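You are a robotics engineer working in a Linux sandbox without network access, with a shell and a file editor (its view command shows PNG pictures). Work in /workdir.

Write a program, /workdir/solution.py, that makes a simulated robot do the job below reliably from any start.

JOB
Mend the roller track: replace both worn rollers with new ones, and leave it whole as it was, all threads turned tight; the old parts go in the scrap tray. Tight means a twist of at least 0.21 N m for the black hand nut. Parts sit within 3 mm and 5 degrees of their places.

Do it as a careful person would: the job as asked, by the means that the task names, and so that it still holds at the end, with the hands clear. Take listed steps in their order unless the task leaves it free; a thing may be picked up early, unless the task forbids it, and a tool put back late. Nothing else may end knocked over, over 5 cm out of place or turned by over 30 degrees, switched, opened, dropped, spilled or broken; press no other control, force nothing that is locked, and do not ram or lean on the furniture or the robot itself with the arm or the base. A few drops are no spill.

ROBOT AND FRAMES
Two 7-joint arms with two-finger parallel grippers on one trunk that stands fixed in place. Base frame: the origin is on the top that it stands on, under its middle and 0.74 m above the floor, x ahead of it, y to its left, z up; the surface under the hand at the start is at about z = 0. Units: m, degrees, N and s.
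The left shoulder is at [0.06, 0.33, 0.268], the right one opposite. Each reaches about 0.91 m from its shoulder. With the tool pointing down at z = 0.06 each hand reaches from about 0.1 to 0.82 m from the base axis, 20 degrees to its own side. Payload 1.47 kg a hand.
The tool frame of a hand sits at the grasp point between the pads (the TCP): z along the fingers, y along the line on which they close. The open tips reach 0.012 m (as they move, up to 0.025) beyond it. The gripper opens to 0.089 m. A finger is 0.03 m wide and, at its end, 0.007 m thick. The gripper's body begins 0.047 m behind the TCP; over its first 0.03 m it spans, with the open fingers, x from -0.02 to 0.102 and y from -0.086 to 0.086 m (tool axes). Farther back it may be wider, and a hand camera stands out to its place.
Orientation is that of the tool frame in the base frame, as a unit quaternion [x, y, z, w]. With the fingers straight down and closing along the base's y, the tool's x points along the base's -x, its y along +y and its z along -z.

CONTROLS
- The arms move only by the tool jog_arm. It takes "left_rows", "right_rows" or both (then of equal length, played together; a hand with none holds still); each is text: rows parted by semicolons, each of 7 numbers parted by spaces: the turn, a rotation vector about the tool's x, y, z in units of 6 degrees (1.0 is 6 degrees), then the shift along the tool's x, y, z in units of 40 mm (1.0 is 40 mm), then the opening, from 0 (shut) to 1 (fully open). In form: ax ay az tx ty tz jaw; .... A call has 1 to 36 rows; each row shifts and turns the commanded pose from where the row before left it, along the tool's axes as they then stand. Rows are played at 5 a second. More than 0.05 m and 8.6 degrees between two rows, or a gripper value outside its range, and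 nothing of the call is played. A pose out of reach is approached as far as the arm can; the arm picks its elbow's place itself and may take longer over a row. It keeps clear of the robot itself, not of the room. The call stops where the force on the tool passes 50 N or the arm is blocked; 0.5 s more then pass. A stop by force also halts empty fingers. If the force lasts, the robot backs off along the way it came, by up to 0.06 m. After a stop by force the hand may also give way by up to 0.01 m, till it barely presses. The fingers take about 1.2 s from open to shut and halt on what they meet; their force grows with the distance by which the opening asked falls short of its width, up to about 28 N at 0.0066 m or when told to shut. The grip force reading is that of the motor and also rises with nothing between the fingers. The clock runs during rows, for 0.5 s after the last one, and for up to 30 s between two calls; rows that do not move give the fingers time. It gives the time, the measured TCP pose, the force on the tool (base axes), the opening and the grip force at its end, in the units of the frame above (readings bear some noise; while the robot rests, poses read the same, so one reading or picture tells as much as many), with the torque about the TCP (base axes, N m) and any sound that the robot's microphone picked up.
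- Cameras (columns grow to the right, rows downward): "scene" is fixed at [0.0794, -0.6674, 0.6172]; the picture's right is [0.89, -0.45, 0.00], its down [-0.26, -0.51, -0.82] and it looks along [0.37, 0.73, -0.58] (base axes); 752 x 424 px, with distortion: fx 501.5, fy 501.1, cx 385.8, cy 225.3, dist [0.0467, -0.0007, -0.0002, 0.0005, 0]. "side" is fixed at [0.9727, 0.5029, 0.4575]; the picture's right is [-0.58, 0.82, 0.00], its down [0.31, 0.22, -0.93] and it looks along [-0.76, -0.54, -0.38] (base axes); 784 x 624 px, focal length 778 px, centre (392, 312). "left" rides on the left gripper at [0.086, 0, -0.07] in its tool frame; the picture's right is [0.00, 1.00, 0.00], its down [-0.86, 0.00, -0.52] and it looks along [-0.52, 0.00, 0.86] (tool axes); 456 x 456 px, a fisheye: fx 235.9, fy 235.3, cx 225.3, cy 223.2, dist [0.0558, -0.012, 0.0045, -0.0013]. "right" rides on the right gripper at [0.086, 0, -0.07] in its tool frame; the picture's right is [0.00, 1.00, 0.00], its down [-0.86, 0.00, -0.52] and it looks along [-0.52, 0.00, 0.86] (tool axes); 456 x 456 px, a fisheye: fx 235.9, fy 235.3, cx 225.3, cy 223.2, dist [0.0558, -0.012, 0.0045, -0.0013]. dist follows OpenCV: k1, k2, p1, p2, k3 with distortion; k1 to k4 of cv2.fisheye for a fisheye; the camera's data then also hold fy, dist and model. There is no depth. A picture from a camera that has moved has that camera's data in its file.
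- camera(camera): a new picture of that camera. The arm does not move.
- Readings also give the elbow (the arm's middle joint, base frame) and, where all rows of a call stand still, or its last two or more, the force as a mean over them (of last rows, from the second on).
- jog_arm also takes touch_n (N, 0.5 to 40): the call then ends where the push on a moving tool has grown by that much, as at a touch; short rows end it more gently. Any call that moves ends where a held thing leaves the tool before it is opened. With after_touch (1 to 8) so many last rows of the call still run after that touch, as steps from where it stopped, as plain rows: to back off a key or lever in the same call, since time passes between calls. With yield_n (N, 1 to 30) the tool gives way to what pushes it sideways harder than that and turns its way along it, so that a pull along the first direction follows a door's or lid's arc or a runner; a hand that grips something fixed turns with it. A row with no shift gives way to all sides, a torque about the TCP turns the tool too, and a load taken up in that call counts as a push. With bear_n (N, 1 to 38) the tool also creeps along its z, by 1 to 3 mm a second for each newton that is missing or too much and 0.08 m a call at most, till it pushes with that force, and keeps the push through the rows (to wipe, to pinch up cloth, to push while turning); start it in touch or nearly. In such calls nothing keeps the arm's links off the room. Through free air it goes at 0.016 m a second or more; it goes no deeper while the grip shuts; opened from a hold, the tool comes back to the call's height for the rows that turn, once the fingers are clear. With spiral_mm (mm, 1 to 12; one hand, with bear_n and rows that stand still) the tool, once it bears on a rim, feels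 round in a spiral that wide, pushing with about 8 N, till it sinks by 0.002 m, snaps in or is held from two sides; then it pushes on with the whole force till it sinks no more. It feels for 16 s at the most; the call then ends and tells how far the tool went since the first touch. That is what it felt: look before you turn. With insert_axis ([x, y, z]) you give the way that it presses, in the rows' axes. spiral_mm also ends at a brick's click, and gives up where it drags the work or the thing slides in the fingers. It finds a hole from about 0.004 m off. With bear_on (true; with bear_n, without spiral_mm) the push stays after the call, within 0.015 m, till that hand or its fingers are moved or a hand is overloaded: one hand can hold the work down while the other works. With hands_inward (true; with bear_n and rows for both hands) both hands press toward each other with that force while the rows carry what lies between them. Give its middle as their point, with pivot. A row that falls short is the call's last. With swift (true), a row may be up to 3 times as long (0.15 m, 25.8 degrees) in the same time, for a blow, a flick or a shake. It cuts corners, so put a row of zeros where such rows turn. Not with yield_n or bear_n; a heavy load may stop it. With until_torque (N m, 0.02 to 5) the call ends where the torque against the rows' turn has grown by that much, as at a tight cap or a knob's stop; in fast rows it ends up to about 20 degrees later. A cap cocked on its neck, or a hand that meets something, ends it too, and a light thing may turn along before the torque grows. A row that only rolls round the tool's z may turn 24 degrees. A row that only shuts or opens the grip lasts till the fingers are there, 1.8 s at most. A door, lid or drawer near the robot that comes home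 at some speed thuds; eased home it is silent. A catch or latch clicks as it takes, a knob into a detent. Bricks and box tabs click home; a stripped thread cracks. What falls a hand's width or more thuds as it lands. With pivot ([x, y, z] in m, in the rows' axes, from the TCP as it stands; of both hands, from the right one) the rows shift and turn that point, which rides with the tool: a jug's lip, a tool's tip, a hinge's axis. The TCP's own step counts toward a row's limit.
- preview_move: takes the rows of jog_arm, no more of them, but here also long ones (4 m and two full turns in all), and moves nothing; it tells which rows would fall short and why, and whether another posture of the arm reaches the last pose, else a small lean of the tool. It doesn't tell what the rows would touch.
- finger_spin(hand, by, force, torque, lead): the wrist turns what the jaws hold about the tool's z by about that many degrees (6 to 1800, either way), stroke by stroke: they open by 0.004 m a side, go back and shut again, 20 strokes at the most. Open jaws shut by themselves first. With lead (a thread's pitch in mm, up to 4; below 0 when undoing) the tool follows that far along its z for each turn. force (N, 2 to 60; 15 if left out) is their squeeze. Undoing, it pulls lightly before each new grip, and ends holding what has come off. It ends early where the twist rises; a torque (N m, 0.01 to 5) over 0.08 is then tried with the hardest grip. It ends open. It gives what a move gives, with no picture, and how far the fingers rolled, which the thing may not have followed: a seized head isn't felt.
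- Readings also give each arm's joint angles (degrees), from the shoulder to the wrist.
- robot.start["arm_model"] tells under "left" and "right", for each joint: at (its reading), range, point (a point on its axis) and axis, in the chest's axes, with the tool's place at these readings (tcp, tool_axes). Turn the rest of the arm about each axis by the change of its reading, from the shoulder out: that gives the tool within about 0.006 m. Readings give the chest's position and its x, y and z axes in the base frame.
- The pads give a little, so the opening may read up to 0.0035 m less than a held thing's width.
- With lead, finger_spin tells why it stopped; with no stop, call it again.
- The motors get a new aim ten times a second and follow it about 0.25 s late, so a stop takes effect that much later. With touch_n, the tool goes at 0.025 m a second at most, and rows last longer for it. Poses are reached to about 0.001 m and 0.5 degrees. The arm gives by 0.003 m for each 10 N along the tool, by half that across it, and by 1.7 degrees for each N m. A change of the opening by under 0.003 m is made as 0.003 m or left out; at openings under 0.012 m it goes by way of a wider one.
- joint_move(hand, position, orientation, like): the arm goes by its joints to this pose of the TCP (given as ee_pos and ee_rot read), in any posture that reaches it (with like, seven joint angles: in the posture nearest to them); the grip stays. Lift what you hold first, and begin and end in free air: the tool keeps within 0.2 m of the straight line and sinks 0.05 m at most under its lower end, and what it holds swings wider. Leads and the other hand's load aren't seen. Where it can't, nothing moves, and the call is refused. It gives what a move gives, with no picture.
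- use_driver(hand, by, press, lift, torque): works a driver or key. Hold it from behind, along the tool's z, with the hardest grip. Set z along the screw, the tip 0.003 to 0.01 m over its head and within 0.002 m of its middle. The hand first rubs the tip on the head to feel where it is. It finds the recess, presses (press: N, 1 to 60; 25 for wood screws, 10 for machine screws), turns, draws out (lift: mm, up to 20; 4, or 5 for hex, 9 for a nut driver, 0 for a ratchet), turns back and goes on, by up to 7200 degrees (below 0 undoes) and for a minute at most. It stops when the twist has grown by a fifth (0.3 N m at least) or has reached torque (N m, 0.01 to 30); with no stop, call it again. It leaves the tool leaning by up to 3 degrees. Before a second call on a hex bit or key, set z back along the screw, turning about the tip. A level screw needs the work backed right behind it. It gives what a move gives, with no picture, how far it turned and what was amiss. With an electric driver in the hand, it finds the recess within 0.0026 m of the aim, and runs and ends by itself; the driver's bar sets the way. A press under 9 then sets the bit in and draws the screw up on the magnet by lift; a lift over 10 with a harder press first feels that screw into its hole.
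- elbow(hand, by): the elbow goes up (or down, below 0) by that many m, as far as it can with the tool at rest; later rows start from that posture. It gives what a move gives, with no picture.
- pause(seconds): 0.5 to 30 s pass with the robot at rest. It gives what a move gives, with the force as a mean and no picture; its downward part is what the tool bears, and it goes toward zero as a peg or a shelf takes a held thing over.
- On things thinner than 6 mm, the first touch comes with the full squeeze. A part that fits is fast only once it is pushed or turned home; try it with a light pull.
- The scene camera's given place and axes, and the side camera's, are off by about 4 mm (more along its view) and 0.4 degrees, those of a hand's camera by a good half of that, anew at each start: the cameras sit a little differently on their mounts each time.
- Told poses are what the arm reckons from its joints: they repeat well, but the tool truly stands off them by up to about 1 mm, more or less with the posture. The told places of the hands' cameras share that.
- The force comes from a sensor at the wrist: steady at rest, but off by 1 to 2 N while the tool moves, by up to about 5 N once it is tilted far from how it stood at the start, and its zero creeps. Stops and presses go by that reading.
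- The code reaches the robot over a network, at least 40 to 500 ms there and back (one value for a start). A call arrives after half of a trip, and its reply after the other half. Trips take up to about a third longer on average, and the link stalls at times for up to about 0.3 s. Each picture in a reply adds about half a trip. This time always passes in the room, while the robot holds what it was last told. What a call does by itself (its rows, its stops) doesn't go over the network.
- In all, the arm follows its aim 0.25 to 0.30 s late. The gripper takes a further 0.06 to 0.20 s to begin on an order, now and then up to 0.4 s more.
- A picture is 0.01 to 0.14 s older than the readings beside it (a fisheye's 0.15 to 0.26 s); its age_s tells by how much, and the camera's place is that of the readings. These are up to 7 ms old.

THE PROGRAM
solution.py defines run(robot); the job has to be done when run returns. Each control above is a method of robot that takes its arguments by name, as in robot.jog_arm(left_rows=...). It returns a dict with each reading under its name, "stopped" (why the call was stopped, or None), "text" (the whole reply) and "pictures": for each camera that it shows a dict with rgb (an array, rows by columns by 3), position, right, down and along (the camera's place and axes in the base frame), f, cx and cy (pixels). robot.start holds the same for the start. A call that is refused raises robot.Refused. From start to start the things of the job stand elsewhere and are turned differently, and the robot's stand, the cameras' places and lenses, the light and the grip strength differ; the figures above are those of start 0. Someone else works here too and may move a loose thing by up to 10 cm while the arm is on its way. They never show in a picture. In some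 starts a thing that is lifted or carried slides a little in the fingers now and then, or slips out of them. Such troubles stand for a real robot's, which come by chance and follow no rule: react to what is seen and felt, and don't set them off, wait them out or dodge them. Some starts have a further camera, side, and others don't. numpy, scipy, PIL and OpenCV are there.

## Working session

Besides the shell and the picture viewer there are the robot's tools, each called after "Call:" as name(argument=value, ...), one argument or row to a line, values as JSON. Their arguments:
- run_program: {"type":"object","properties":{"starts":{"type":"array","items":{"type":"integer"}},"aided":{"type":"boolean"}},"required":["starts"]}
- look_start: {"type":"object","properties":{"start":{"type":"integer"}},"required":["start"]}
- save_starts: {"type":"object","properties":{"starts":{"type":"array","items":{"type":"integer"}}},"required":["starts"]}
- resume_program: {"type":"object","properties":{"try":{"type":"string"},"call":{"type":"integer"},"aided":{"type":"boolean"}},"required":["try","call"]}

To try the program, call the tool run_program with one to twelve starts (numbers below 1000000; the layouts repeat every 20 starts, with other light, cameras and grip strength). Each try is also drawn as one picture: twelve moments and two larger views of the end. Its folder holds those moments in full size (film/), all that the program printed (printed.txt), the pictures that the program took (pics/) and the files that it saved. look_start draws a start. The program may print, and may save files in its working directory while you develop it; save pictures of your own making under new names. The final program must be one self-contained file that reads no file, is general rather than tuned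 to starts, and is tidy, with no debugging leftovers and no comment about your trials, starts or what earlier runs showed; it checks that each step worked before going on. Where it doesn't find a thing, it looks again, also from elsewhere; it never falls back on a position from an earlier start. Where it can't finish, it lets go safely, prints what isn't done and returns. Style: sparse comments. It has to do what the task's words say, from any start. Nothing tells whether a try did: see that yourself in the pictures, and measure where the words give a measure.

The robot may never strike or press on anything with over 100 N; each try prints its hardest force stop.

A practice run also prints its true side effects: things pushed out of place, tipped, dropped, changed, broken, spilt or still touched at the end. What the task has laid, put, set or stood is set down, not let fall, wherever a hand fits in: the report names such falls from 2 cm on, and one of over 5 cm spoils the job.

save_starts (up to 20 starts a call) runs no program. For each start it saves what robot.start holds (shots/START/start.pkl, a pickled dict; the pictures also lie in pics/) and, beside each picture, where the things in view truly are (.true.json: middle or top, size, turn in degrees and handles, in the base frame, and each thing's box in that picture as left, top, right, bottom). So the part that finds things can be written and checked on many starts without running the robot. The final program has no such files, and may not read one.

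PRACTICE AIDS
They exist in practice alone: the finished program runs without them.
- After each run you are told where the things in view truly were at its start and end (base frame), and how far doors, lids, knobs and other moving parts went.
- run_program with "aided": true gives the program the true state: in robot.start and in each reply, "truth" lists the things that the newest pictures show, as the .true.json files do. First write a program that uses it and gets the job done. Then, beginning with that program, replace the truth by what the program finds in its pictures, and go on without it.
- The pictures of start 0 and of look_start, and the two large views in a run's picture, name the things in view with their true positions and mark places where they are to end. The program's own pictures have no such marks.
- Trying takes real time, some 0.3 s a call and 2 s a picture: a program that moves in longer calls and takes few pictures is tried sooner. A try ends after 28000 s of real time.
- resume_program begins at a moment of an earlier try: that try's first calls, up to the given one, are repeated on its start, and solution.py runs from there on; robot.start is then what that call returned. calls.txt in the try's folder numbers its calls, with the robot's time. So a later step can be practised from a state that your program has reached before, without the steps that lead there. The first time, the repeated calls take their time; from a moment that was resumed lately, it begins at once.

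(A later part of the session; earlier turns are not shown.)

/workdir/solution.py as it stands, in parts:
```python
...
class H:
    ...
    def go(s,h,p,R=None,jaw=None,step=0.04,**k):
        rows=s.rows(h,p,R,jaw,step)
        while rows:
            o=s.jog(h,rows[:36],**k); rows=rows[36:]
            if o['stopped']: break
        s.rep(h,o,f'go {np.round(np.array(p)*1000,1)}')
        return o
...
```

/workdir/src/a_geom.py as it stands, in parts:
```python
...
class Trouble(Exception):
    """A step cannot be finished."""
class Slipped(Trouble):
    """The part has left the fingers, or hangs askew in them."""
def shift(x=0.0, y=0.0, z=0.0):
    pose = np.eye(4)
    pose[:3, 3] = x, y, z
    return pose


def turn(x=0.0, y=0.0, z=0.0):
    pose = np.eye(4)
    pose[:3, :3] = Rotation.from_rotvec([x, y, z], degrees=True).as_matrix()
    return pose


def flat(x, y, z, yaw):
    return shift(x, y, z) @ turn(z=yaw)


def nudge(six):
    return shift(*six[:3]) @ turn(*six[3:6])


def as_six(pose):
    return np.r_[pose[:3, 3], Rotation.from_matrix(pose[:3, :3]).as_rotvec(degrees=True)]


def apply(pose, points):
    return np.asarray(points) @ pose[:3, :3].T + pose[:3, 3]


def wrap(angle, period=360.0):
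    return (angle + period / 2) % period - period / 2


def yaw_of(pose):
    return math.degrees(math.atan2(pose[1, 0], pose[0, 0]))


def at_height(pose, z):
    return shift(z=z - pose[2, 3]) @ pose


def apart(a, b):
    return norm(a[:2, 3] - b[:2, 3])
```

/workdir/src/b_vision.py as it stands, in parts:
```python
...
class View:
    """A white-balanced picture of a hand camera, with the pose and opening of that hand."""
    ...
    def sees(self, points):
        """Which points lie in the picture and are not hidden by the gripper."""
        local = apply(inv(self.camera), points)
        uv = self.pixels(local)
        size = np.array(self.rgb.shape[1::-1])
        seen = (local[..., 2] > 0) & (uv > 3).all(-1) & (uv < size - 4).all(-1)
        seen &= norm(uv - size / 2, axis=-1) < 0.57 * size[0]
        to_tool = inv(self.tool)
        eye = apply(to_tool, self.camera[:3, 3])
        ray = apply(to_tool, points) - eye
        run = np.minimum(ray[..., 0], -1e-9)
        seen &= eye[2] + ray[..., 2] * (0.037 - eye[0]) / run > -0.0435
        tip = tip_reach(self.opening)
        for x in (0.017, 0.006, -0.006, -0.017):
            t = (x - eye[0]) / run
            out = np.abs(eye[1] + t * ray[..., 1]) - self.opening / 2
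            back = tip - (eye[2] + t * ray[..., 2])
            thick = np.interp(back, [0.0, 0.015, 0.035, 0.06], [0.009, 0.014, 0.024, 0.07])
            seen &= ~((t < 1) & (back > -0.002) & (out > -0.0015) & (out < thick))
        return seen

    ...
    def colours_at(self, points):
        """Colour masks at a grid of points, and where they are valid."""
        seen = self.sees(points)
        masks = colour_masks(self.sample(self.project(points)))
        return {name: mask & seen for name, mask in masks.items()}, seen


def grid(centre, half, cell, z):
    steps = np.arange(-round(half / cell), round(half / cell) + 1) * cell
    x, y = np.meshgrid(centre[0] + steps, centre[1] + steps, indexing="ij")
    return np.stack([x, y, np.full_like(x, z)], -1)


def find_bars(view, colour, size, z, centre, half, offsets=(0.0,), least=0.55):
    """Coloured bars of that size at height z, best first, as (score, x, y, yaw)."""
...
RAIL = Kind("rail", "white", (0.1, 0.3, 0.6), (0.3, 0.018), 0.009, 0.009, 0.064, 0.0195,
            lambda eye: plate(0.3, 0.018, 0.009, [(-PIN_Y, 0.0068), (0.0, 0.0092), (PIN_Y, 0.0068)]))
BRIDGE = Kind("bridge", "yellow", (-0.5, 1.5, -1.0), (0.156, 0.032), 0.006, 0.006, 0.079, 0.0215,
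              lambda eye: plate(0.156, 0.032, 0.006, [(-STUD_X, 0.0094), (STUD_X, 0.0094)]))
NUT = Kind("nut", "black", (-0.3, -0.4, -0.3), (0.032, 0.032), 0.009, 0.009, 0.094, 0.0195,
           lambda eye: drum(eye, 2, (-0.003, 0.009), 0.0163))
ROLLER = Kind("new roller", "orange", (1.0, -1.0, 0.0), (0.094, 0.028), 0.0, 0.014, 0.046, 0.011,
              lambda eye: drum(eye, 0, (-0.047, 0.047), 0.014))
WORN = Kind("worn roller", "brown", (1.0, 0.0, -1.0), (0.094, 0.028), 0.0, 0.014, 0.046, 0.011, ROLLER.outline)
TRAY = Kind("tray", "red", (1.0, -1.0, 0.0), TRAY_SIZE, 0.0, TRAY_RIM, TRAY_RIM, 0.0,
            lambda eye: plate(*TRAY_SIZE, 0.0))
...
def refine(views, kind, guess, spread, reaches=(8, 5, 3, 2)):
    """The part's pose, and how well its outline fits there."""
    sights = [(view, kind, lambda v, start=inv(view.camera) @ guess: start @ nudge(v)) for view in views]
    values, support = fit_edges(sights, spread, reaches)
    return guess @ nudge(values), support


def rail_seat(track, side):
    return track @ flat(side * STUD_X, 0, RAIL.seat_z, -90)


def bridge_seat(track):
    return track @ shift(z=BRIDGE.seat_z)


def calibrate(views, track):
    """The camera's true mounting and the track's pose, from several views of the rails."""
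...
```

```bash
cd /workdir && sed -i 's/run > -0.0435/run > -0.0492/' src/b_vision.py && cat > src/c_hand.py <<'EOF'
# ---------------------------------------------------------------- arms

class Hand:
    """An arm. Its pose is that of the TCP, with z up the fingers and x toward the camera's side."""

    def __init__(self, robot, side):
        self.robot, self.side = robot, side
        self.sign = 1 if side == "left" else -1
        self.base = shift(0.06, 0.33 * self.sign)
        self.mount, self.gains = np.eye(4), np.ones(3)
        self.read(robot.start)
        self.aim, self.jaw = self.pose, FULL_OPENING

    def read(self, reply):
        tool = shift(*reply[f"{self.side}_ee_pos"])
        tool[:3, :3] = Rotation.from_quat(reply[f"{self.side}_ee_rot"]).as_matrix()
        self.pose = tool @ FINGERS_DOWN
        self.z = tool[2, 3]
        self.width = reply[f"{self.side}_gripper_width"]
        self.force = np.array(reply[f"{self.side}_force"])
        self.roll = self.sign * reply[f"{self.side}_joint angles"][6]
        self.stopped = reply.get("stopped") or ""
        return reply

    def azimuth(self, pose):
        x, y = pose[:2, 3] - self.base[:2, 3]
        return math.degrees(math.atan2(y, x))

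    def wrist(self, pose):
        return wrap(yaw_of(pose) - self.azimuth(pose))

    def path(self, start, end, step, swing=None):
        """Poses along a straight line that keeps away from the arm's own base."""
        if swing is None:
            swing = wrap(yaw_of(end) - yaw_of(start))
        leans = [as_six(turn(z=-yaw_of(pose)) @ pose)[3:] for pose in (start, end)]
        nearest = min(apart(start, self.base), apart(end, self.base), 0.28)
        length = norm(end[:3, 3] - start[:3, 3]) * (1.3 if apart(start, end) > 0.1 else 1.0)
        count = max(1, math.ceil(length / step), math.ceil((abs(swing) + norm(leans[1] - leans[0])) / 7.5))
        poses = []
        for t in np.arange(1, count + 1) / count:
            place = start[:3, 3] * (1 - t) + end[:3, 3] * t
            out = place[:2] - self.base[:2, 3]
            place[:2] += out * max(0.0, nearest / norm(out) - 1)
            poses.append(flat(*place, yaw_of(start) + swing * t) @ turn(*(leans[0] * (1 - t) + leans[1] * t)))
        return poses

    def jog(self, poses, **options):
        for first in range(0, len(poses), 36):
            rows = []
            for pose in poses[first:first + 36]:
                step = as_six(FINGERS_DOWN @ inv(self.aim) @ pose @ FINGERS_DOWN)
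                rows.append(" ".join(f"{v:.5f}" for v in (*step[3:] / 6, *step[:3] / 0.04, self.jaw / FULL_OPENING)))
                self.aim = pose
            self.read(self.robot.jog_arm(**{f"{self.side}_rows": ";".join(rows)}, **options))
            miss = as_six(inv(self.aim) @ self.pose)
            if self.stopped or "bear_n" in options or norm(miss[:3]) > 0.002 or norm(miss[3:]) > 1.2:
                self.aim = self.pose
            else:
                self.aim = self.aim @ nudge(miss * 0.3)
            if self.jaw == 0 and self.width < 0.006:
                raise Slipped("the fingers are empty")
            if self.stopped:
                return

    def move(self, target, step=0.045, swing=None, **options):
        """Go to a pose in free air."""
        for _ in range(3):
            self.jog(self.path(self.aim, target, step, swing), **options)
            if self.stopped:
                raise Trouble(f"the {self.side} arm was stopped: {self.stopped}")
            miss = as_six(inv(target) @ self.pose)
            if norm(miss[:3]) < 0.003 and norm(miss[3:]) < 1.5:
                return
            swing = None
        raise Trouble(f"the {self.side} arm does not reach {target[:3, 3].round(3)}")

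    def settle(self, target):
        """Go to a pose as exactly as the readings allow."""
        for _ in range(4):
            self.move(target, step=0.01)
            miss = as_six(inv(target) @ self.pose)
            if norm(miss[:2]) < 0.0005 and abs(miss[5]) < 0.3:
                return

    def rise(self, z, step=0.03):
        if self.z < z - 0.002:
            self.move(at_height(self.aim, z), step)

    def travel(self, target, height=CARRY_Z):
        """Up, across and down, with the wrist turning within its range."""
        if apart(self.pose, target) > 0.012 or abs(wrap(yaw_of(target) - yaw_of(self.pose))) > 8:
            self.rise(height)
            wrist = self.roll + wrap(self.wrist(self.aim) - self.roll)
            swing = self.wrist(target) - wrist + wrap(self.azimuth(target) - self.azimuth(self.aim))
            self.move(at_height(target, max(height, target[2, 3])), swing=swing)
        if abs(self.z - target[2, 3]) > 0.002 or apart(self.pose, target) > 0.002:
            self.move(target)

    def lower(self, target, step=0.002, touch=3.0):
        """Go down to a pose; tells whether something was touched on the way."""
        self.jog(self.path(self.aim, target, step), touch_n=touch)
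        return bool(self.stopped)

    def grip(self, opening):
        self.jaw = opening
        self.jog([self.aim])

    def lift_elbow(self):
        try:
            self.read(self.robot.elbow(hand=self.side, by=0.3))
            self.aim = self.pose
        except self.robot.Refused:
            pass

    def spin(self, **options):
        reply = self.read(self.robot.finger_spin(hand=self.side, **options))
        self.aim = self.pose
        self.jaw = 0.0 if reply[f"{self.side}_gripper_force"] > 5 else self.width
        return reply

    def view(self, reply):
        view = View(reply["pictures"][self.side], self.pose @ FINGERS_DOWN, self.width, self.mount, self.gains)
        self.gains = view.gains
        return view

    def look(self):
        self.robot.pause(seconds=0.5)
        return self.view(self.read(self.robot.camera(camera=self.side)))


# ---------------------------------------------------------------- free room on the table

class Table:
    """A map of where the table has been seen bare."""

    CELL = 0.005

    def __init__(self):
        self.points = grid((0.4, 0.1), 0.8, self.CELL, 0.0)
        self.bare = np.zeros(self.points.shape[:2], bool)

    def add(self, view):
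        self.bare |= view.colours_at(self.points)[0]["table"]

    def under(self, pose, size, margin=0.0):
        local = np.abs(apply(inv(flat(*pose[:3, 3], yaw_of(pose))), self.points))
        return (local[..., 0] < size[0] / 2 + margin) & (local[..., 1] < size[1] / 2 + margin)

    def clearance(self, free):
        """A function that gives the distance from places to the nearest cell that is not free."""
        distance = ndimage.distance_transform_edt(np.pad(free, 1))[1:-1, 1:-1] * self.CELL

        def at(places):
            index = np.rint((places[..., :2] - self.points[0, 0, :2]) / self.CELL).astype(int)
            index = np.clip(index, 0, len(distance) - 1)
            return distance[index[..., 0], index[..., 1]]
        return at

    def spot(self, hand, kind, start, track, low_things):
        """A hand pose, best near start, at which a part can be laid down with room all round."""
        low = np.zeros_like(self.bare)
        taken = self.under(track, TRACK_SIZE)
        for pose, size in low_things:
            low |= self.under(pose, size, 0.02)
            taken |= self.under(pose, size)
        bare = ndimage.binary_closing(self.bare)
        room = self.clearance(bare & ~taken)
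        headroom = self.clearance((bare | low) & ~self.under(track, (0.14, 0.3)))
        airway = self.clearance(bare | low | self.under(track, (0.34, 0.44)))
        ends = max(0.0, (kind.size[0] - kind.size[1]) / 2)
        part = np.array([(x, 0, 0) for x in np.linspace(-ends, ends, 15)])
        fingers = np.array([(0, y, 0) for y in (-0.025, 0.025)])
        body = np.array([(x, y, 0) for x in (0.0, 0.06) for y in (-0.035, 0.0, 0.035)])
        places = self.points[::3, ::3].reshape(-1, 3)
        reach = norm(places - hand.base[:3, 3], axis=1)
        usable = (reach > 0.26) & (reach < 0.63) & (places[:, 0] > 0.1) & (norm(places, axis=1) > 0.19)
        places, reach = places[usable], reach[usable]
        options = []
        for heading in range(-120, 121, 10):
            def least(clearance, points):
                return clearance(places[:, None] + apply(turn(z=heading), points)).min(1)
            spare = np.min([least(room, part) - kind.size[1] / 2 - 0.015, least(room, fingers) - 0.03,
                            least(headroom, body) - 0.062], axis=0)
            cost = (norm(places[:, :2] - start[:2, 3], axis=1) + 0.001 * abs(heading - yaw_of(start))
                    - 6 * np.minimum(spare, 0.025) + 2 * np.maximum(0, np.abs(reach - 0.44) - 0.13))
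            options += [(c, *place[:2], heading) for c, place in zip(cost[spare > 0], places[spare > 0])]
        for _, x, y, heading in sorted(options):
            pose = flat(x, y, kind.bottom + kind.grip_z, heading)
            way = [apply(p, np.vstack([part, body])) for p in hand.path(start, pose, 0.04)]
            if abs(hand.wrist(pose)) < 115 and airway(np.array(way)).min() > 0.04:
                return pose
        raise Trouble(f"there is no room on the table for the {kind.name}")


EOF
cat > src/d_job.py <<'EOF'
# ---------------------------------------------------------------- the job

LYING = [0.01, 0.01, 0.001, 0.3, 0.3, 5.0]
HELD = [0.01, 0.0007, 0.01, 0.3, 8.0, 0.7]


class Part:
    def __init__(self, kind, name, pose, seat=None):
        self.kind, self.name, self.pose, self.seat = kind, name, pose, seat
        self.spot = None
        self.grip = None


class Job:
    def __init__(self, robot):
        self.robot = robot
        self.left, self.right = Hand(robot, "left"), Hand(robot, "right")
        self.table = Table()
        self.steps = [("find the track", self.survey)]

    def mend(self):
        while self.steps:
            _, action, *arguments = self.steps[0]
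            action(*arguments)
            self.steps.pop(0)

    # ---- looking round

    def rest(self, hand):
        hand.travel(flat(0.3, 0.62 * hand.sign, HIGH_Z, 40 * hand.sign), HIGH_Z)

    def survey(self):
        left, right = self.left, self.right
        views = [left.view(self.robot.start), right.view(self.robot.start)]
        right.travel(flat(0.42, -0.3, HIGH_Z, 0), HIGH_Z)
        right.lift_elbow()
        views.append(right.look())
        self.rest(right)
        for x, y in ((0.45, 0.55), (0.45, 0.3), (0.45, 0.05)):
            left.travel(flat(x, y, HIGH_Z, 0), HIGH_Z)
            left.lift_elbow()
            views.append(left.look())
        for view in views:
            self.table.add(view)
        found = [bar for view in views[-2:] for bar in
                 find_bars(view, "white", RAIL.size, 0.073, (0.38, 0.1), 0.4, (-STUD_X, STUD_X), 0.5)[:1]]
        if not found:
            raise Trouble("the track is not in sight")
        _, x, y, yaw = max(found)
        self.track = flat(x, y, 0, wrap(yaw - 90, 180))
        self.measure_track()
        self.tray = self.find_tray(views)
        self.spares = self.find_spares(views)
        self.plan()

    def measure_track(self):
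        views = []
        for x, y, z, heading in ((0.0, 0, 0.24, 0), (0, 0.03, 0.17, 90), (0.0, 0, 0.15, 0), (0, -0.03, 0.17, -90)):
            self.left.travel(self.track @ flat(x, y, z, heading))
            views.append(self.left.look())
            self.table.add(views[-1])
            if len(views) == 1:
                for _, x, y, yaw in find_bars(views[0], "yellow", BRIDGE.size, 0.085, self.track[:2, 3], 0.1, least=0.4)[:1]:
                    self.track = flat(x, y, 0, wrap(yaw, 180))
                bridge, _ = refine(views, BRIDGE, bridge_seat(self.track), LYING, (12, 8, 5, 3))
                self.track = flat(*bridge[:2, 3], 0, yaw_of(bridge))
        self.left.mount, self.track, support = calibrate(views, self.track)
        note("calibrated", self.left.mount, self.track, support)
        if support < 0.5:
            raise Trouble("the track cannot be measured")

    def find_tray(self, views):
        found = [bar for view in views[1:3] + views[-1:] for bar in
                 find_bars(view, "red", TRAY_SIZE, 0.02, (0.38, -0.2), 0.35)]
        if not found:
            raise Trouble("the scrap tray is not in sight")
        _, x, y, yaw = max(found)
        return flat(x, y, TRAY_RIM, wrap(yaw, 180))

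    def find_spares(self, views):
        spares = []
        found = [bar for view in views[-3:-1] for bar in
                 find_bars(view, "orange", ROLLER.size, CRADLE_Z, (0.38, 0.38), 0.31, least=0.65)]
        for _, x, y, yaw in sorted(found, reverse=True):
            pose = flat(x, y, CRADLE_Z, wrap(yaw, 180))
            off_track = (np.abs(apply(inv(self.track), pose[:3, 3]))[:2] > (0.1, 0.18)).any()
            if off_track and all(apart(pose, spare.pose) > 0.03 for spare in spares):
                spares.append(Part(ROLLER, "new roller", pose))
        if len(spares) < 2:
            raise Trouble("the new rollers are not in sight")
        return spares[:2]

    def plan(self):
        track = self.track
        self.rails = [Part(RAIL, name, rail_seat(track, side)) for side, name in ((-1, "near rail"), (1, "far rail"))]
        self.bridge = Part(BRIDGE, "bridge", bridge_seat(track))
        self.nuts = [Part(NUT, name, track @ shift(side * STUD_X, 0, NUT.seat_z))
                     for side, name in ((-1, "near nut"), (1, "far nut"))]
        self.parts = self.rails + [self.bridge] + self.nuts
        for part in self.parts:
            part.seat = part.pose
            part.spot = self.free_spot(self.left, part)
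            note("spot", part.name, part.spot)
        self.steps += [(f"undo the {nut.name}", self.undo, nut) for nut in self.nuts]
        self.steps += [(f"take off the {part.name}", self.take_off, part) for part in [self.bridge] + self.rails]
        self.steps += [("find the worn rollers", self.find_worn)]
        self.steps += [(f"scrap worn roller {i + 1}", self.scrap, i) for i in range(2)]
        self.steps += [(f"fit new roller {i + 1}", self.renew, i) for i in range(2)]
        self.steps += [(f"put back the {part.name}", self.put_back, part) for part in self.rails[::-1] + [self.bridge]]
        self.steps += [(f"tighten the {nut.name}", self.do_up, nut) for nut in self.nuts]
        self.steps += [("check the track", self.inspect)]

    def free_spot(self, hand, part):
        middle = (self.spares[0].pose + self.spares[1].pose) / 2
        low = [(self.tray, TRAY_SIZE), (self.cradle if hasattr(self, "cradle") else middle, CRADLE_SIZE)]
        low += [(other.spot, other.kind.size) for other in self.parts if other is not part and other.spot is not None]
        return self.table.spot(hand, part.kind, part.pose, self.track, low)

    # ---- handling

    def locate(self, hand, part):
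        """Measure a part from just above it."""
        kind = part.kind
        for _ in range(4):
            above = flat(*part.pose[:3, 3], yaw_of(part.pose)) @ shift(-0.02, 0, kind.grip_z + 0.055)
            hand.travel(above)
            view = hand.look()
            found = find_bars(view, kind.colour, kind.size, part.pose[2, 3] + kind.top, part.pose[:2, 3], 0.16, least=0.4)
            pose, support = refine([view], kind, part.pose, LYING if kind is not NUT else [0.01, 0.01, 0.0003, 0, 0, 0])
            note("locate", part.name, part.pose, pose, support, found)
            moved = apart(pose, part.pose)
            if support > 0.45:
                part.pose = pose
                if moved < 0.008:
                    return
            else:
                break
        raise Trouble(f"the {part.name} is not found")

    def take(self, hand, part):
        kind = part.kind
        grasp = flat(*part.pose[:3, 3], yaw_of(part.pose)) @ shift(z=kind.grip_z)
        hand.jaw = kind.size[1] + 0.018
        hand.travel(shift(z=0.03) @ grasp)
        if hand.lower(grasp, 0.005, 5.0):
            raise Trouble(f"something is in the way at the {part.name}")
        hand.grip(0.0)
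        if abs(hand.width - kind.size[1]) > 0.004:
            raise Trouble(f"the {part.name} is not gripped")
        held = inv(hand.pose) @ part.pose
        part.grip = shift(held[0, 3], 0, held[2, 3])

    def in_hand(self, hand, part):
        view = hand.look()
        spread = {NUT: [0.005, 0.0005, 0.002, 0, 5, 0], ROLLER: [0.01, 0.0007, 0.005, 0, 8, 0.7]}.get(part.kind, HELD)
        pose, support = refine([view], part.kind, hand.pose @ part.grip, spread)
        note("in hand", part.name, part.grip, inv(hand.pose) @ pose, support)
        return inv(hand.pose) @ pose

    def lay(self, hand, part, place):
        """Set the held part down at that pose, by touch, and let go."""
        target = place @ inv(part.grip)
        hand.travel(shift(z=0.03) @ target)
        self.in_hand(hand, part)
        hand.move(shift(z=0.012) @ target)
        if not hand.lower(shift(z=-0.008) @ target) or hand.z > target[2, 3] + 0.005:
            raise Trouble(f"the {part.name} does not rest where it should")
        part.pose = place
        self.let_go(hand, part)

    def let_go(self, hand, part):
        hand.grip(part.kind.size[1] + 0.012)
        hand.rise(hand.z + 0.04)

    def park(self, hand, part):
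        hand.rise(hand.z + 0.05, 0.006)
        self.lay(hand, part, part.spot @ shift(z=-part.kind.grip_z))

    def insert(self, hand, part, seat, depth):
        """Lower the held part into its seat, feeling for the holes where it catches."""
        hand.travel(shift(z=depth + 0.015) @ seat @ inv(part.grip))
        grip = self.in_hand(hand, part)
        if part.kind is not NUT:
            part.grip = grip
        target = seat @ inv(part.grip)
        hand.settle(shift(z=depth + 0.003) @ target)
        for attempt in range(6):
            hand.lower(shift(z=-0.004) @ target)
            gap = hand.z - target[2, 3]
            note("insert", part.name, attempt, gap * 1000, inv(target) @ hand.pose)
            if gap < 0.0025:
                return
            hand.jog([hand.aim] * 3, bear_n=8, spiral_mm=3)
        raise Trouble(f"the {part.name} does not go into its seat")

    # ---- the steps

    def undo(self, nut):
        hand = self.left
        self.locate(hand, nut)
        nut.seat = nut.pose
        self.take(hand, nut)
        for _ in range(6):
            hand.spin(by=-1800, lead=-THREAD_PITCH_MM, force=15, torque=0.8)
            if hand.jaw == 0:
                break
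        else:
            raise Trouble(f"the {nut.name} does not come off")
        hand.rise(CARRY_Z, 0.008)
        hand.travel(at_height(nut.seat, CARRY_Z))
        hand.lift_elbow()
        self.lay(hand, nut, nut.spot @ shift(z=-NUT.grip_z))

    def take_off(self, part):
        self.locate(self.left, part)
        part.seat = part.pose
        self.take(self.left, part)
        self.park(self.left, part)

    def find_worn(self):
        hand = self.left
        hand.jaw = FULL_OPENING
        hand.travel(self.track @ shift(-0.05, 0, 0.19))
        view = hand.look()
        x, y = np.meshgrid(np.linspace(-0.035, 0.035, 30), np.linspace(-0.006, 0.006, 5))
        shares = []
        for slot in SLOTS_Y:
            masks, seen = view.colours_at(apply(self.track, np.stack([x, y + slot, x * 0 + 0.052], -1)))
            shares.append(masks["orange"].sum() / max(1, seen.sum()))
        note("orange", shares)
        self.slots = [self.track @ shift(0, y, ROLLER.seat_z) for y, share in zip(SLOTS_Y, shares) if share < 0.5]
        if len(self.slots) != 2:
            raise Trouble("the two worn rollers are not told from the others")

    def scrap(self, index):
        slot = self.slots[index]
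        hand = min(self.left, self.right, key=lambda h: max(apart(h.base, self.tray), apart(h.base, slot)))
        self.rest(self.right if hand is self.left else self.left)
        hand.jaw = FULL_OPENING
        hand.travel(flat(*self.tray[:2, 3], 0.2, 0) @ shift(-0.04), HIGH_Z if hand.z > 0.3 else CARRY_Z)
        self.tray, support = refine([hand.look()], TRAY, self.tray, [0.02, 0.02, 0.001, 0, 0, 10], (16, 10, 6, 3))
        note("tray", self.tray, support)
        worn = Part(WORN, "worn roller", slot)
        self.take(hand, worn)
        hand.rise(hand.z + 0.04, 0.008)
        self.lay(hand, worn, self.tray @ shift(0, 0.05 * index - 0.025, TRAY_FLOOR + 0.014 - TRAY_RIM))

    def renew(self, index):
        hand, roller = self.left, self.spares[index]
        self.rest(self.right)
        hand.jaw = 0.06
        hand.travel(at_height(roller.pose, CARRY_Z), HIGH_Z if hand.z > 0.3 else CARRY_Z)
        self.locate(hand, roller)
        self.take(hand, roller)
        hand.rise(hand.z + 0.03, 0.008)
        self.insert(hand, roller, self.slots[index], 0.024)
        self.let_go(hand, roller)

    def put_back(self, part):
        hand = self.left
        self.locate(hand, part)
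        self.take(hand, part)
        self.insert(hand, part, part.seat, STUD_TOP - part.kind.seat_z + part.kind.bottom)
        self.let_go(hand, part)
        part.pose = part.seat

    def do_up(self, nut):
        hand = self.left
        self.locate(hand, nut)
        self.take(hand, nut)
        self.insert(hand, nut, shift(z=0.0075) @ nut.seat, 0.0065)
        for _ in range(6):
            hand.spin(by=1800, lead=THREAD_PITCH_MM, force=15, torque=TIGHT_NM)
            if hand.stopped:
                break
        hand.rise(CARRY_Z)
        hand.travel(at_height(nut.seat, CARRY_Z))
        hand.lift_elbow()

    def inspect(self):
        self.left.jaw = FULL_OPENING
        self.left.travel(self.track @ shift(-0.03, 0, 0.2))
        self.left.look()


def run(robot):
    job = Job(robot)
    try:
        job.mend()
    except (Trouble, robot.Refused) as trouble:
        print(f"Stopped: {trouble}. Not done: " + "; ".join(step[0] for step in job.steps))
EOF
cat > src/z_dev.py <<'EOF'


# ================= development only
import pickle, io, base64, traceback, time
np.set_printoptions(suppress=True, linewidth=250, precision=2)
LOG = open('log.txt', 'w', buffering=1)
def fmt(a):
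    if isinstance(a, np.ndarray) and a.shape == (4, 4):
        s = as_six(turn(z=-yaw_of(a)) @ a); return '<%.1f %.1f %.1f | %.1f %.1f %.1f>' % (*(a[:3, 3] * 1000), s[3], s[4], yaw_of(a))
    if isinstance(a, (float, np.floating)): return '%.3f' % a
    if isinstance(a, (list, tuple)): return '[' + ' '.join(fmt(b) for b in a) + ']'
    return str(a)
def note(*a): print('##', *[fmt(b) for b in a], file=LOG)
class Spy:
    def __init__(s, robot, n=0):
        s.r, s.start, s.Refused, s.n = robot, robot.start, robot.Refused, n
    def __getattr__(s, name):
        def call(**k):
            s.n += 1
            try: o = getattr(s.r, name)(**k)
            except s.r.Refused as e:
                print(s.n, name, 'REFUSED', e, file=LOG); raise
            if name == 'pause': return o
            h = k.get('hand') or k.get('camera') or ('left' if 'left_rows' in k else 'right')
            if h not in ('left', 'right'): h = 'left'
            T = shift(*o[h + '_ee_pos']); T[:3, :3] = Rotation.from_quat(o[h + '_ee_rot']).as_matrix()
            kk = {a: (b.count(';') + 1 if a.endswith('rows') else b) for a, b in k.items() if a not in ('hand', 'camera')}
            x = [l for l in o['text'].split('\n') if not l.startswith(('left', 'right', 'chest', 'time_s', 'stopped'))]
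            st = (o['stopped'] or '').replace('the force on the tool changed by as much as was asked', 'TOUCH')
            print(f"{s.n} [{o['time_s']:.0f}] {h[0]} {name[:6]} {','.join(f'{a[-7:]}={b}' for a, b in kk.items())} {fmt(T @ FINGERS_DOWN)} F{o[h + '_force']} M{o[h + '_moment']} w{o[h + '_gripper_width']} g{o[h + '_gripper_force']:.0f} q{np.round(o[h + '_joint angles']).astype(int)[[1, 3, 6]]} {st} {x if x and name != 'camera' else ''}", file=LOG)
            if name == 'camera' and 'truth' in o:
                print('   TRUE', ' '.join(f"{t['name'].split()[-1] if 'worn' not in t['name'] else 'worn'}{[round(c * 1000) for c in t['centre']]}@{t['yaw']:.0f}/{t['tilt']}" for t in o['truth'] if 'centre' in t), file=LOG)
            return o
        return call
class P(pickle.Pickler):
    def persistent_id(s, o):
        if isinstance(o, Spy): return 'robot'
        for n, v in globals().items():
            if v is o and (isinstance(v, Kind) or n in ('Job', 'Hand', 'Part', 'Table', 'View')): return n
def _loader(spy):
    class U(pickle.Unpickler):
        def persistent_load(s, n): return spy if n == 'robot' else globals()[n]
    return U
def _dump(job):
    pack = lambda o: (type(o).__name__, dict(o.__dict__))
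    objs = {}
    def enc(v):
        if isinstance(v, Spy): return ('@robot',)
        if isinstance(v, Kind): return ('@kind', [n for n, g in globals().items() if g is v][0])
        if type(v).__name__ in ('Job', 'Hand', 'Part', 'Table', 'View'):
            if id(v) not in objs:
                objs[id(v)] = None
                objs[id(v)] = (type(v).__name__, {a: enc(b) for a, b in v.__dict__.items() if not (a == 'points' and isinstance(v, Table))})
            return ('@obj', id(v))
        if hasattr(v, '__self__') and hasattr(v, '__func__'): return ('@meth', enc(v.__self__), v.__name__)
        if isinstance(v, list): return [enc(a) for a in v]
        if isinstance(v, tuple): return tuple(enc(a) for a in v)
        if isinstance(v, dict): return {a: enc(b) for a, b in v.items()}
        return v
    return enc(job), objs
def _load(data, spy):
    root, objs = data
    made = {i: (Table() if c == 'Table' else object.__new__(globals()[c])) for i, (c, _) in objs.items()}
    def dec(v):
        if isinstance(v, tuple) and v and isinstance(v[0], str) and v[0][:1] == '@':
            return spy if v[0] == '@robot' else globals()[v[1]] if v[0] == '@kind' else made[v[1]] if v[0] == '@obj' else getattr(dec(v[1]), v[2])
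        if isinstance(v, list): return [dec(a) for a in v]
        if isinstance(v, tuple): return tuple(dec(a) for a in v)
        if isinstance(v, dict): return {a: dec(b) for a, b in v.items()}
        return v
    for i, (_, d) in objs.items(): made[i].__dict__.update(dec(d))
    return dec(root)
import zlib
RESUME = None
STOP_AT = None
def hook(job): pass
#OPTIONS
_Job, _run = Job, run
class Steps(list):
    def __getitem__(s, i):
        if i == 0 and s.job is not None and getattr(s, 'seen', None) is not list.__getitem__(s, 0):
            s.seen = step = list.__getitem__(s, 0)
            note('STEP', step[0], 'at call', s.job.robot.n, 'cpu', time.process_time())
            open(f'ck_{s.job.robot.n}.pkl', 'wb').write(zlib.compress(pickle.dumps(_dump(s.job))))
            if STOP_AT and STOP_AT in step[0]: raise SystemExit
        return list.__getitem__(s, i)
def run(robot):
    spy = Spy(robot, RESUME[0] if RESUME else 0)
    job = _load(pickle.loads(zlib.decompress(base64.b64decode(RESUME[1]))), spy) if RESUME else _Job(spy)
    job.steps = Steps(job.steps); job.steps.job = job
    init = Job.__init__
    Job.__new__ = lambda c, *a: job if a else object.__new__(c)
    Job.__init__ = lambda s, r: None
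    try:
        hook(job)
        _run(spy)
    except SystemExit: pass
    except Exception:
        traceback.print_exc(file=LOG); print(traceback.format_exc()[-600:])
    note('END', [s[0] for s in job.steps][:1])
EOF
cat > build.py <<'EOF'
"""build.py [final] [resume RUN CALL] [stop TEXT] [hook FILE]"""
import sys,glob,base64,re
a=sys.argv[1:]
src=''.join(open(f).read() for f in sorted(glob.glob('src/[a-y]_*.py')))
if 'final' in a:
    src=re.sub(r'^ *note\(.*\)\n','',src,flags=re.M)
else:
    opt=''
    if 'resume' in a:
        r,c=a[a.index('resume')+1:a.index('resume')+3]
        opt+=f"RESUME = ({c}, {base64.b64encode(open(f'runs/{r}/ck_{c}.pkl','rb').read())!r})\n"
    if 'stop' in a: opt+=f"STOP_AT = {a[a.index('stop')+1]!r}\n"
    if 'hook' in a: opt+=open(a[a.index('hook')+1]).read()
    src+=open('src/z_dev.py').read().replace('#OPTIONS',opt)
compile(src,'solution.py','exec'); open('solution.py','w').write(src); print(len(src.split('\n')),'lines')
EOF
sed -i 's/0.0, 0.014, 0.046, 0.011/0.0, 0.014, 0.046, 0.013/' src/b_vision.py
python3 build.py stop "undo the near"
```

```text
937 lines
```

Call:
run_program(
  starts=[0,2,6],
  aided=true,
)

```text
start 0: the program ran to its end; ended at 9 s after 5 calls; force stops 0; side effects: none; picture: runs/006_start0/film.png
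truly, at the start (base frame, m): orange roller middle [0.33, 0.18, 0.046], turned -90.0 degrees; orange roller middle [0.437, 0.354, 0.025], turned -120.0 degrees; orange roller middle [0.33, 0.076, 0.046], turned -90.0 degrees; orange roller middle [0.407, 0.302, 0.025], turned -120.0 degrees; orange roller middle [0.33, -0.028, 0.046], turned -90.0 degrees; orange roller middle [0.33, -0.08, 0.046], turned -90.0 degrees; white guide rail middle [0.271, 0.05, 0.064], turned -90.0 degrees; white guide rail middle [0.389, 0.05, 0.064], turned -90.0 degrees; yellow sensor bridge middle [0.33, 0.05, 0.089], turned -90.0 degrees; black hand nut middle [0.271, 0.05, 0.094], turned -90.0 degrees; black hand nut middle [0.389, 0.05, 0.094], turned -90.0 degrees; worn roller middle [0.33, 0.128, 0.046], turned -90.0 degrees; worn roller middle [0.33, 0.024, 0.046], turned -90.0 degrees; scrap top [0.247, -0.226, 0.004], turned -85.0 degrees; leaflet middle [0.614, -0.054, 0.133], turned -88.0 degrees; scrap tray middle [0.247, -0.226, 0.018], turned -85.0 degrees
truly, at the end (base frame, m): orange roller middle [0.33, 0.18, 0.046], turned -90.0 degrees; orange roller middle [0.437, 0.354, 0.025], turned -120.0 degrees; orange roller middle [0.33, 0.076, 0.046], turned -90.0 degrees; orange roller middle [0.407, 0.302, 0.025], turned -120.0 degrees; orange roller middle [0.33, -0.028, 0.046], turned -90.0 degrees; orange roller middle [0.33, -0.08, 0.046], turned -90.0 degrees; white guide rail middle [0.271, 0.05, 0.064], turned -90.0 degrees; white guide rail middle [0.389, 0.05, 0.064], turned -90.0 degrees; yellow sensor bridge middle [0.33, 0.05, 0.089], turned -90.0 degrees; black hand nut middle [0.271, 0.05, 0.094], turned -90.0 degrees; black hand nut middle [0.389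, 0.05, 0.094], turned -90.0 degrees; worn roller middle [0.33, 0.128, 0.046], turned -90.0 degrees; worn roller middle [0.33, 0.024, 0.046], turned -90.0 degrees; scrap top [0.247, -0.226, 0.004], turned -85.0 degrees; scrap tray middle [0.247, -0.226, 0.018], turned -85.0 degrees; roller cradle middle [0.422, 0.328, 0.014], turned -120.0 degrees
 833, in run
    job.mend()
    ~~~~~~~~^^
  File "solution.py", line 568, in mend
    action(*arguments)
    ~~~~~~^^^^^^^^^^^^
  File "solution.py", line 581, in survey
    views.append(right.look())
                 ~~~~~~~~~~^^
  File "solution.py", line 478, in look
    return self.view(self.read(self.robot.camera(camera=self.side)))
                               ~~~~~~~~~~~~~~~~~^^^^^^^^^^^^^^^^^^
  File "solution.py", line 861, in call
    T = shift(*o[h + '_ee_pos']); T[:3, :3] = Rotation.from_quat(o[h + '_ee_rot']).as_matrix()
               ~^^^^^^^^^^^^^^^
KeyError: 'right_ee_pos'

start 2: the program ran to its end; ended at 10 s after 5 calls; force stops 0; side effects: none; picture: runs/006_start2/film.png
truly, at the start (base frame, m): orange roller middle [0.43, 0.33, 0.046], turned -90.0 degrees; orange roller middle [0.344, 0.502, 0.025], turned -76.0 degrees; orange roller middle [0.43, 0.226, 0.046], turned -90.0 degrees; orange roller middle [0.359, 0.444, 0.025], turned -76.0 degrees; orange roller middle [0.43, 0.122, 0.046], turned -90.0 degrees; orange roller middle [0.43, 0.07, 0.046], turned -90.0 degrees; white guide rail middle [0.371, 0.2, 0.064], turned -90.0 degrees; white guide rail middle [0.489, 0.2, 0.064], turned -90.0 degrees; yellow sensor bridge middle [0.43, 0.2, 0.089], turned -90.0 degrees; black hand nut middle [0.371, 0.2, 0.094], turned -90.0 degrees; black hand nut middle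 [0.489, 0.2, 0.094], turned -90.0 degrees; worn roller middle [0.43, 0.278, 0.046], turned -90.0 degrees; worn roller middle [0.43, 0.174, 0.046], turned -90.0 degrees; scrap top [0.402, -0.097, 0.004], turned -56.0 degrees; scrap tray middle [0.402, -0.097, 0.018], turned -56.0 degrees; roller cradle middle [0.351, 0.473, 0.014], turned -76.0 degrees
truly, at the end (base frame, m): orange roller middle [0.43, 0.33, 0.046], turned -90.0 degrees; orange roller middle [0.344, 0.502, 0.025], turned -76.0 degrees; orange roller middle [0.43, 0.226, 0.046], turned -90.0 degrees; orange roller middle [0.359, 0.444, 0.025], turned -76.0 degrees; orange roller middle [0.43, 0.122, 0.046], turned -90.0 degrees; orange roller middle [0.43, 0.07, 0.046], turned -90.0 degrees; white guide rail middle [0.371, 0.2, 0.064], turned -90.0 degrees; white guide rail middle [0.489, 0.2, 0.064], turned -90.0 degrees; yellow sensor bridge middle [0.43, 0.2, 0.089], turned -90.0 degrees; black hand nut middle [0.371, 0.2, 0.094], turned -90.0 degrees; black hand nut middle [0.489, 0.2, 0.094], turned -90.0 degrees; worn roller middle [0.43, 0.278, 0.046], turned -90.0 degrees; worn roller middle [0.43, 0.174, 0.046], turned -90.0 degrees; scrap top [0.402, -0.097, 0.004], turned -56.0 degrees; roller cradle middle [0.351, 0.473, 0.014], turned -76.0 degrees; scrap tray middle [0.402, -0.097, 0.018], turned -56.0 degrees
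 833, in run
    job.mend()
    ~~~~~~~~^^
  File "solution.py", line 568, in mend
    action(*arguments)
    ~~~~~~^^^^^^^^^^^^
  File "solution.py", line 581, in survey
    views.append(right.look())
                 ~~~~~~~~~~^^
  File "solution.py", line 478, in look
    return self.view(self.read(self.robot.camera(camera=self.side)))
                               ~~~~~~~~~~~~~~~~~^^^^^^^^^^^^^^^^^^
  File "solution.py", line 861, in call
    T = shift(*o[h + '_ee_pos']); T[:3, :3] = Rotation.from_quat(o[h + '_ee_rot']).as_matrix()
               ~^^^^^^^^^^^^^^^
KeyError: 'right_ee_pos'

start 6: the program ran to its end; ended at 8 s after 4 calls; force stops 0; side effects: none; picture: runs/006_start6/film.png
truly, at the start (base frame, m): orange roller middle [0.33, 0.18, 0.046], turned -90.0 degrees; orange roller middle [0.242, 0.36, 0.025], turned -76.0 degrees; orange roller middle [0.33, 0.076, 0.046], turned -90.0 degrees; orange roller middle [0.257, 0.302, 0.025], turned -76.0 degrees; orange roller middle [0.33, -0.028, 0.046], turned -90.0 degrees; orange roller middle [0.33, -0.08, 0.046], turned -90.0 degrees; white guide rail middle [0.271, 0.05, 0.064], turned -90.0 degrees; white guide rail middle [0.389, 0.05, 0.064], turned -90.0 degrees; yellow sensor bridge middle [0.33, 0.05, 0.089], turned -90.0 degrees; black hand nut middle [0.271, 0.05, 0.094], turned -90.0 degrees; black hand nut middle [0.389, 0.05, 0.094], turned -90.0 degrees; worn roller middle [0.33, 0.128, 0.046], turned -90.0 degrees; worn roller middle [0.33, 0.024, 0.046], turned -90.0 degrees; scrap top [0.267, -0.23, 0.004], turned -96.0 degrees; leaflet middle [0.582, 0.021, 0.133], turned -92.0 degrees; roller cradle middle [0.25, 0.331, 0.014], turned -76.0 degrees
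truly, at the end (base frame, m): orange roller middle [0.33, 0.18, 0.046], turned -90.0 degrees; orange roller middle [0.242, 0.36, 0.025], turned -76.0 degrees; orange roller middle [0.33, 0.076, 0.046], turned -90.0 degrees; orange roller middle [0.257, 0.302, 0.025], turned -76.0 degrees; orange roller middle [0.33, -0.028, 0.046], turned -90.0 degrees; orange roller middle [0.33, -0.08, 0.046], turned -90.0 degrees; white guide rail middle [0.271, 0.05, 0.064], turned -90.0 degrees; white guide rail middle [0.389, 0.05, 0.064], turned -90.0 degrees; yellow sensor bridge middle [0.33, 0.05, 0.089], turned -90.0 degrees; black hand nut middle [0.271, 0.05, 0.094], turned -90.0 degrees; black hand nut middle [0.389, 0.05, 0.094], turned -90.0 degrees; worn roller middle [0.33, 0.128, 0.046], turned -90.0 degrees; worn roller middle [0.33, 0.024, 0.046], turned -90.0 degrees; scrap top [0.267, -0.23, 0.004], turned -96.0 degrees; leaflet middle [0.582, 0.021, 0.133], turned -92.0 degrees; roller cradle middle [0.25, 0.331, 0.014], turned -76.0 degrees
 833, in run
    job.mend()
    ~~~~~~~~^^
  File "solution.py", line 568, in mend
    action(*arguments)
    ~~~~~~^^^^^^^^^^^^
  File "solution.py", line 581, in survey
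    views.append(right.look())
                 ~~~~~~~~~~^^
  File "solution.py", line 478, in look
    return self.view(self.read(self.robot.camera(camera=self.side)))
                               ~~~~~~~~~~~~~~~~~^^^^^^^^^^^^^^^^^^
  File "solution.py", line 861, in call
    T = shift(*o[h + '_ee_pos']); T[:3, :3] = Rotation.from_quat(o[h + '_ee_rot']).as_matrix()
               ~^^^^^^^^^^^^^^^
KeyError: 'right_ee_pos'
```

```bash
cd /workdir && python3 - <<'EOF'
import re
p='src/c_hand.py'; s=open(p).read()
s=s.replace("""        self.robot.pause(seconds=0.5)
        return self.view(self.read(self.robot.camera(camera=self.side)))""","""        self.read(self.robot.pause(seconds=0.5))
        return self.view(self.robot.camera(camera=self.side))""")
open(p,'w').write(s)
p='src/z_dev.py'; s=open(p).read()
s=s.replace("""            if name == 'pause': return o
""","""            if name == 'pause': s.last = o; return o
            reply = o
            if name == 'camera': o = {**s.last, **o}
""").replace("""file=LOG)
            return o
        return call""","""file=LOG)
            return reply
        return call""")
open(p,'w').write(s)
EOF
python3 build.py stop "undo the near"
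```

```text
939 lines
```

Call:
run_program(
  starts=[2,6],
  aided=true,
)

```text
start 2: the program ran to its end; ended at 57 s after 33 calls; force stops 0; side effects: none; picture: runs/007_start2/film.png
truly, at the start (base frame, m): orange roller middle [0.43, 0.33, 0.046], turned -90.0 degrees; orange roller middle [0.344, 0.502, 0.025], turned -76.0 degrees; orange roller middle [0.43, 0.226, 0.046], turned -90.0 degrees; orange roller middle [0.359, 0.444, 0.025], turned -76.0 degrees; orange roller middle [0.43, 0.122, 0.046], turned -90.0 degrees; orange roller middle [0.43, 0.07, 0.046], turned -90.0 degrees; white guide rail middle [0.371, 0.2, 0.064], turned -90.0 degrees; white guide rail middle [0.489, 0.2, 0.064], turned -90.0 degrees; yellow sensor bridge middle [0.43, 0.2, 0.089], turned -90.0 degrees; black hand nut middle [0.371, 0.2, 0.094], turned -90.0 degrees; black hand nut middle [0.489, 0.2, 0.094], turned -90.0 degrees; worn roller middle [0.43, 0.278, 0.046], turned -90.0 degrees; worn roller middle [0.43, 0.174, 0.046], turned -90.0 degrees; scrap top [0.402, -0.097, 0.004], turned -56.0 degrees; scrap tray middle [0.402, -0.097, 0.018], turned -56.0 degrees; roller cradle middle [0.351, 0.473, 0.014], turned -76.0 degrees
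truly, at the end (base frame, m): orange roller middle [0.43, 0.33, 0.046], turned -90.0 degrees; orange roller middle [0.344, 0.502, 0.025], turned -76.0 degrees; orange roller middle [0.43, 0.226, 0.046], turned -90.0 degrees; orange roller middle [0.359, 0.444, 0.025], turned -76.0 degrees; orange roller middle [0.43, 0.122, 0.046], turned -90.0 degrees; orange roller middle [0.43, 0.07, 0.046], turned -90.0 degrees; white guide rail middle [0.371, 0.2, 0.064], turned -90.0 degrees; white guide rail middle [0.489, 0.2, 0.064], turned -90.0 degrees; yellow sensor bridge middle [0.43, 0.2, 0.089], turned -90.0 degrees; black hand nut middle [0.371, 0.2, 0.094], turned -90.0 degrees; black hand nut middle [0.489, 0.2, 0.094], turned -90.0 degrees; worn roller middle [0.43, 0.278, 0.046], turned -90.0 degrees; worn roller middle [0.43, 0.174, 0.046], turned -90.0 degrees; scrap top [0.402, -0.097, 0.004], turned -56.0 degrees; leaflet middle [0.688, 0.258, 0.133], turned -80.0 degrees; scrap tray middle [0.402, -0.097, 0.018], turned -56.0 degrees
Stopped: the track cannot be measured. Not done: find the track

start 6: the program ran to its end; ended at 52 s after 33 calls; force stops 0; side effects: none; picture: runs/007_start6/film.png
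truly, at the start (base frame, m): orange roller middle [0.33, 0.18, 0.046], turned -90.0 degrees; orange roller middle [0.242, 0.36, 0.025], turned -76.0 degrees; orange roller middle [0.33, 0.076, 0.046], turned -90.0 degrees; orange roller middle [0.257, 0.302, 0.025], turned -76.0 degrees; orange roller middle [0.33, -0.028, 0.046], turned -90.0 degrees; orange roller middle [0.33, -0.08, 0.046], turned -90.0 degrees; white guide rail middle [0.271, 0.05, 0.064], turned -90.0 degrees; white guide rail middle [0.389, 0.05, 0.064], turned -90.0 degrees; yellow sensor bridge middle [0.33, 0.05, 0.089], turned -90.0 degrees; black hand nut middle [0.271, 0.05, 0.094], turned -90.0 degrees; black hand nut middle [0.389, 0.05, 0.094], turned -90.0 degrees; worn roller middle [0.33, 0.128, 0.046], turned -90.0 degrees; worn roller middle [0.33, 0.024, 0.046], turned -90.0 degrees; scrap top [0.267, -0.23, 0.004], turned -96.0 degrees; leaflet middle [0.582, 0.021, 0.133], turned -92.0 degrees; roller cradle middle [0.25, 0.331, 0.014], turned -76.0 degrees
truly, at the end (base frame, m): orange roller middle [0.33, 0.18, 0.046], turned -90.0 degrees; orange roller middle [0.242, 0.36, 0.025], turned -76.0 degrees; orange roller middle [0.33, 0.076, 0.046], turned -90.0 degrees; orange roller middle [0.257, 0.302, 0.025], turned -76.0 degrees; orange roller middle [0.33, -0.028, 0.046], turned -90.0 degrees; orange roller middle [0.33, -0.08, 0.046], turned -90.0 degrees; white guide rail middle [0.271, 0.05, 0.064], turned -90.0 degrees; white guide rail middle [0.389, 0.05, 0.064], turned -90.0 degrees; yellow sensor bridge middle [0.33, 0.05, 0.089], turned -90.0 degrees; black hand nut middle [0.271, 0.05, 0.094], turned -90.0 degrees; black hand nut middle [0.389,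 0.05, 0.094], turned -90.0 degrees; worn roller middle [0.33, 0.128, 0.046], turned -90.0 degrees; worn roller middle [0.33, 0.024, 0.046], turned -90.0 degrees; scrap top [0.267, -0.23, 0.004], turned -96.0 degrees; leaflet middle [0.582, 0.021, 0.133], turned -92.0 degrees; scrap tray middle [0.267, -0.23, 0.018], turned -96.0 degrees
Stopped: the track cannot be measured. Not done: find the track
```

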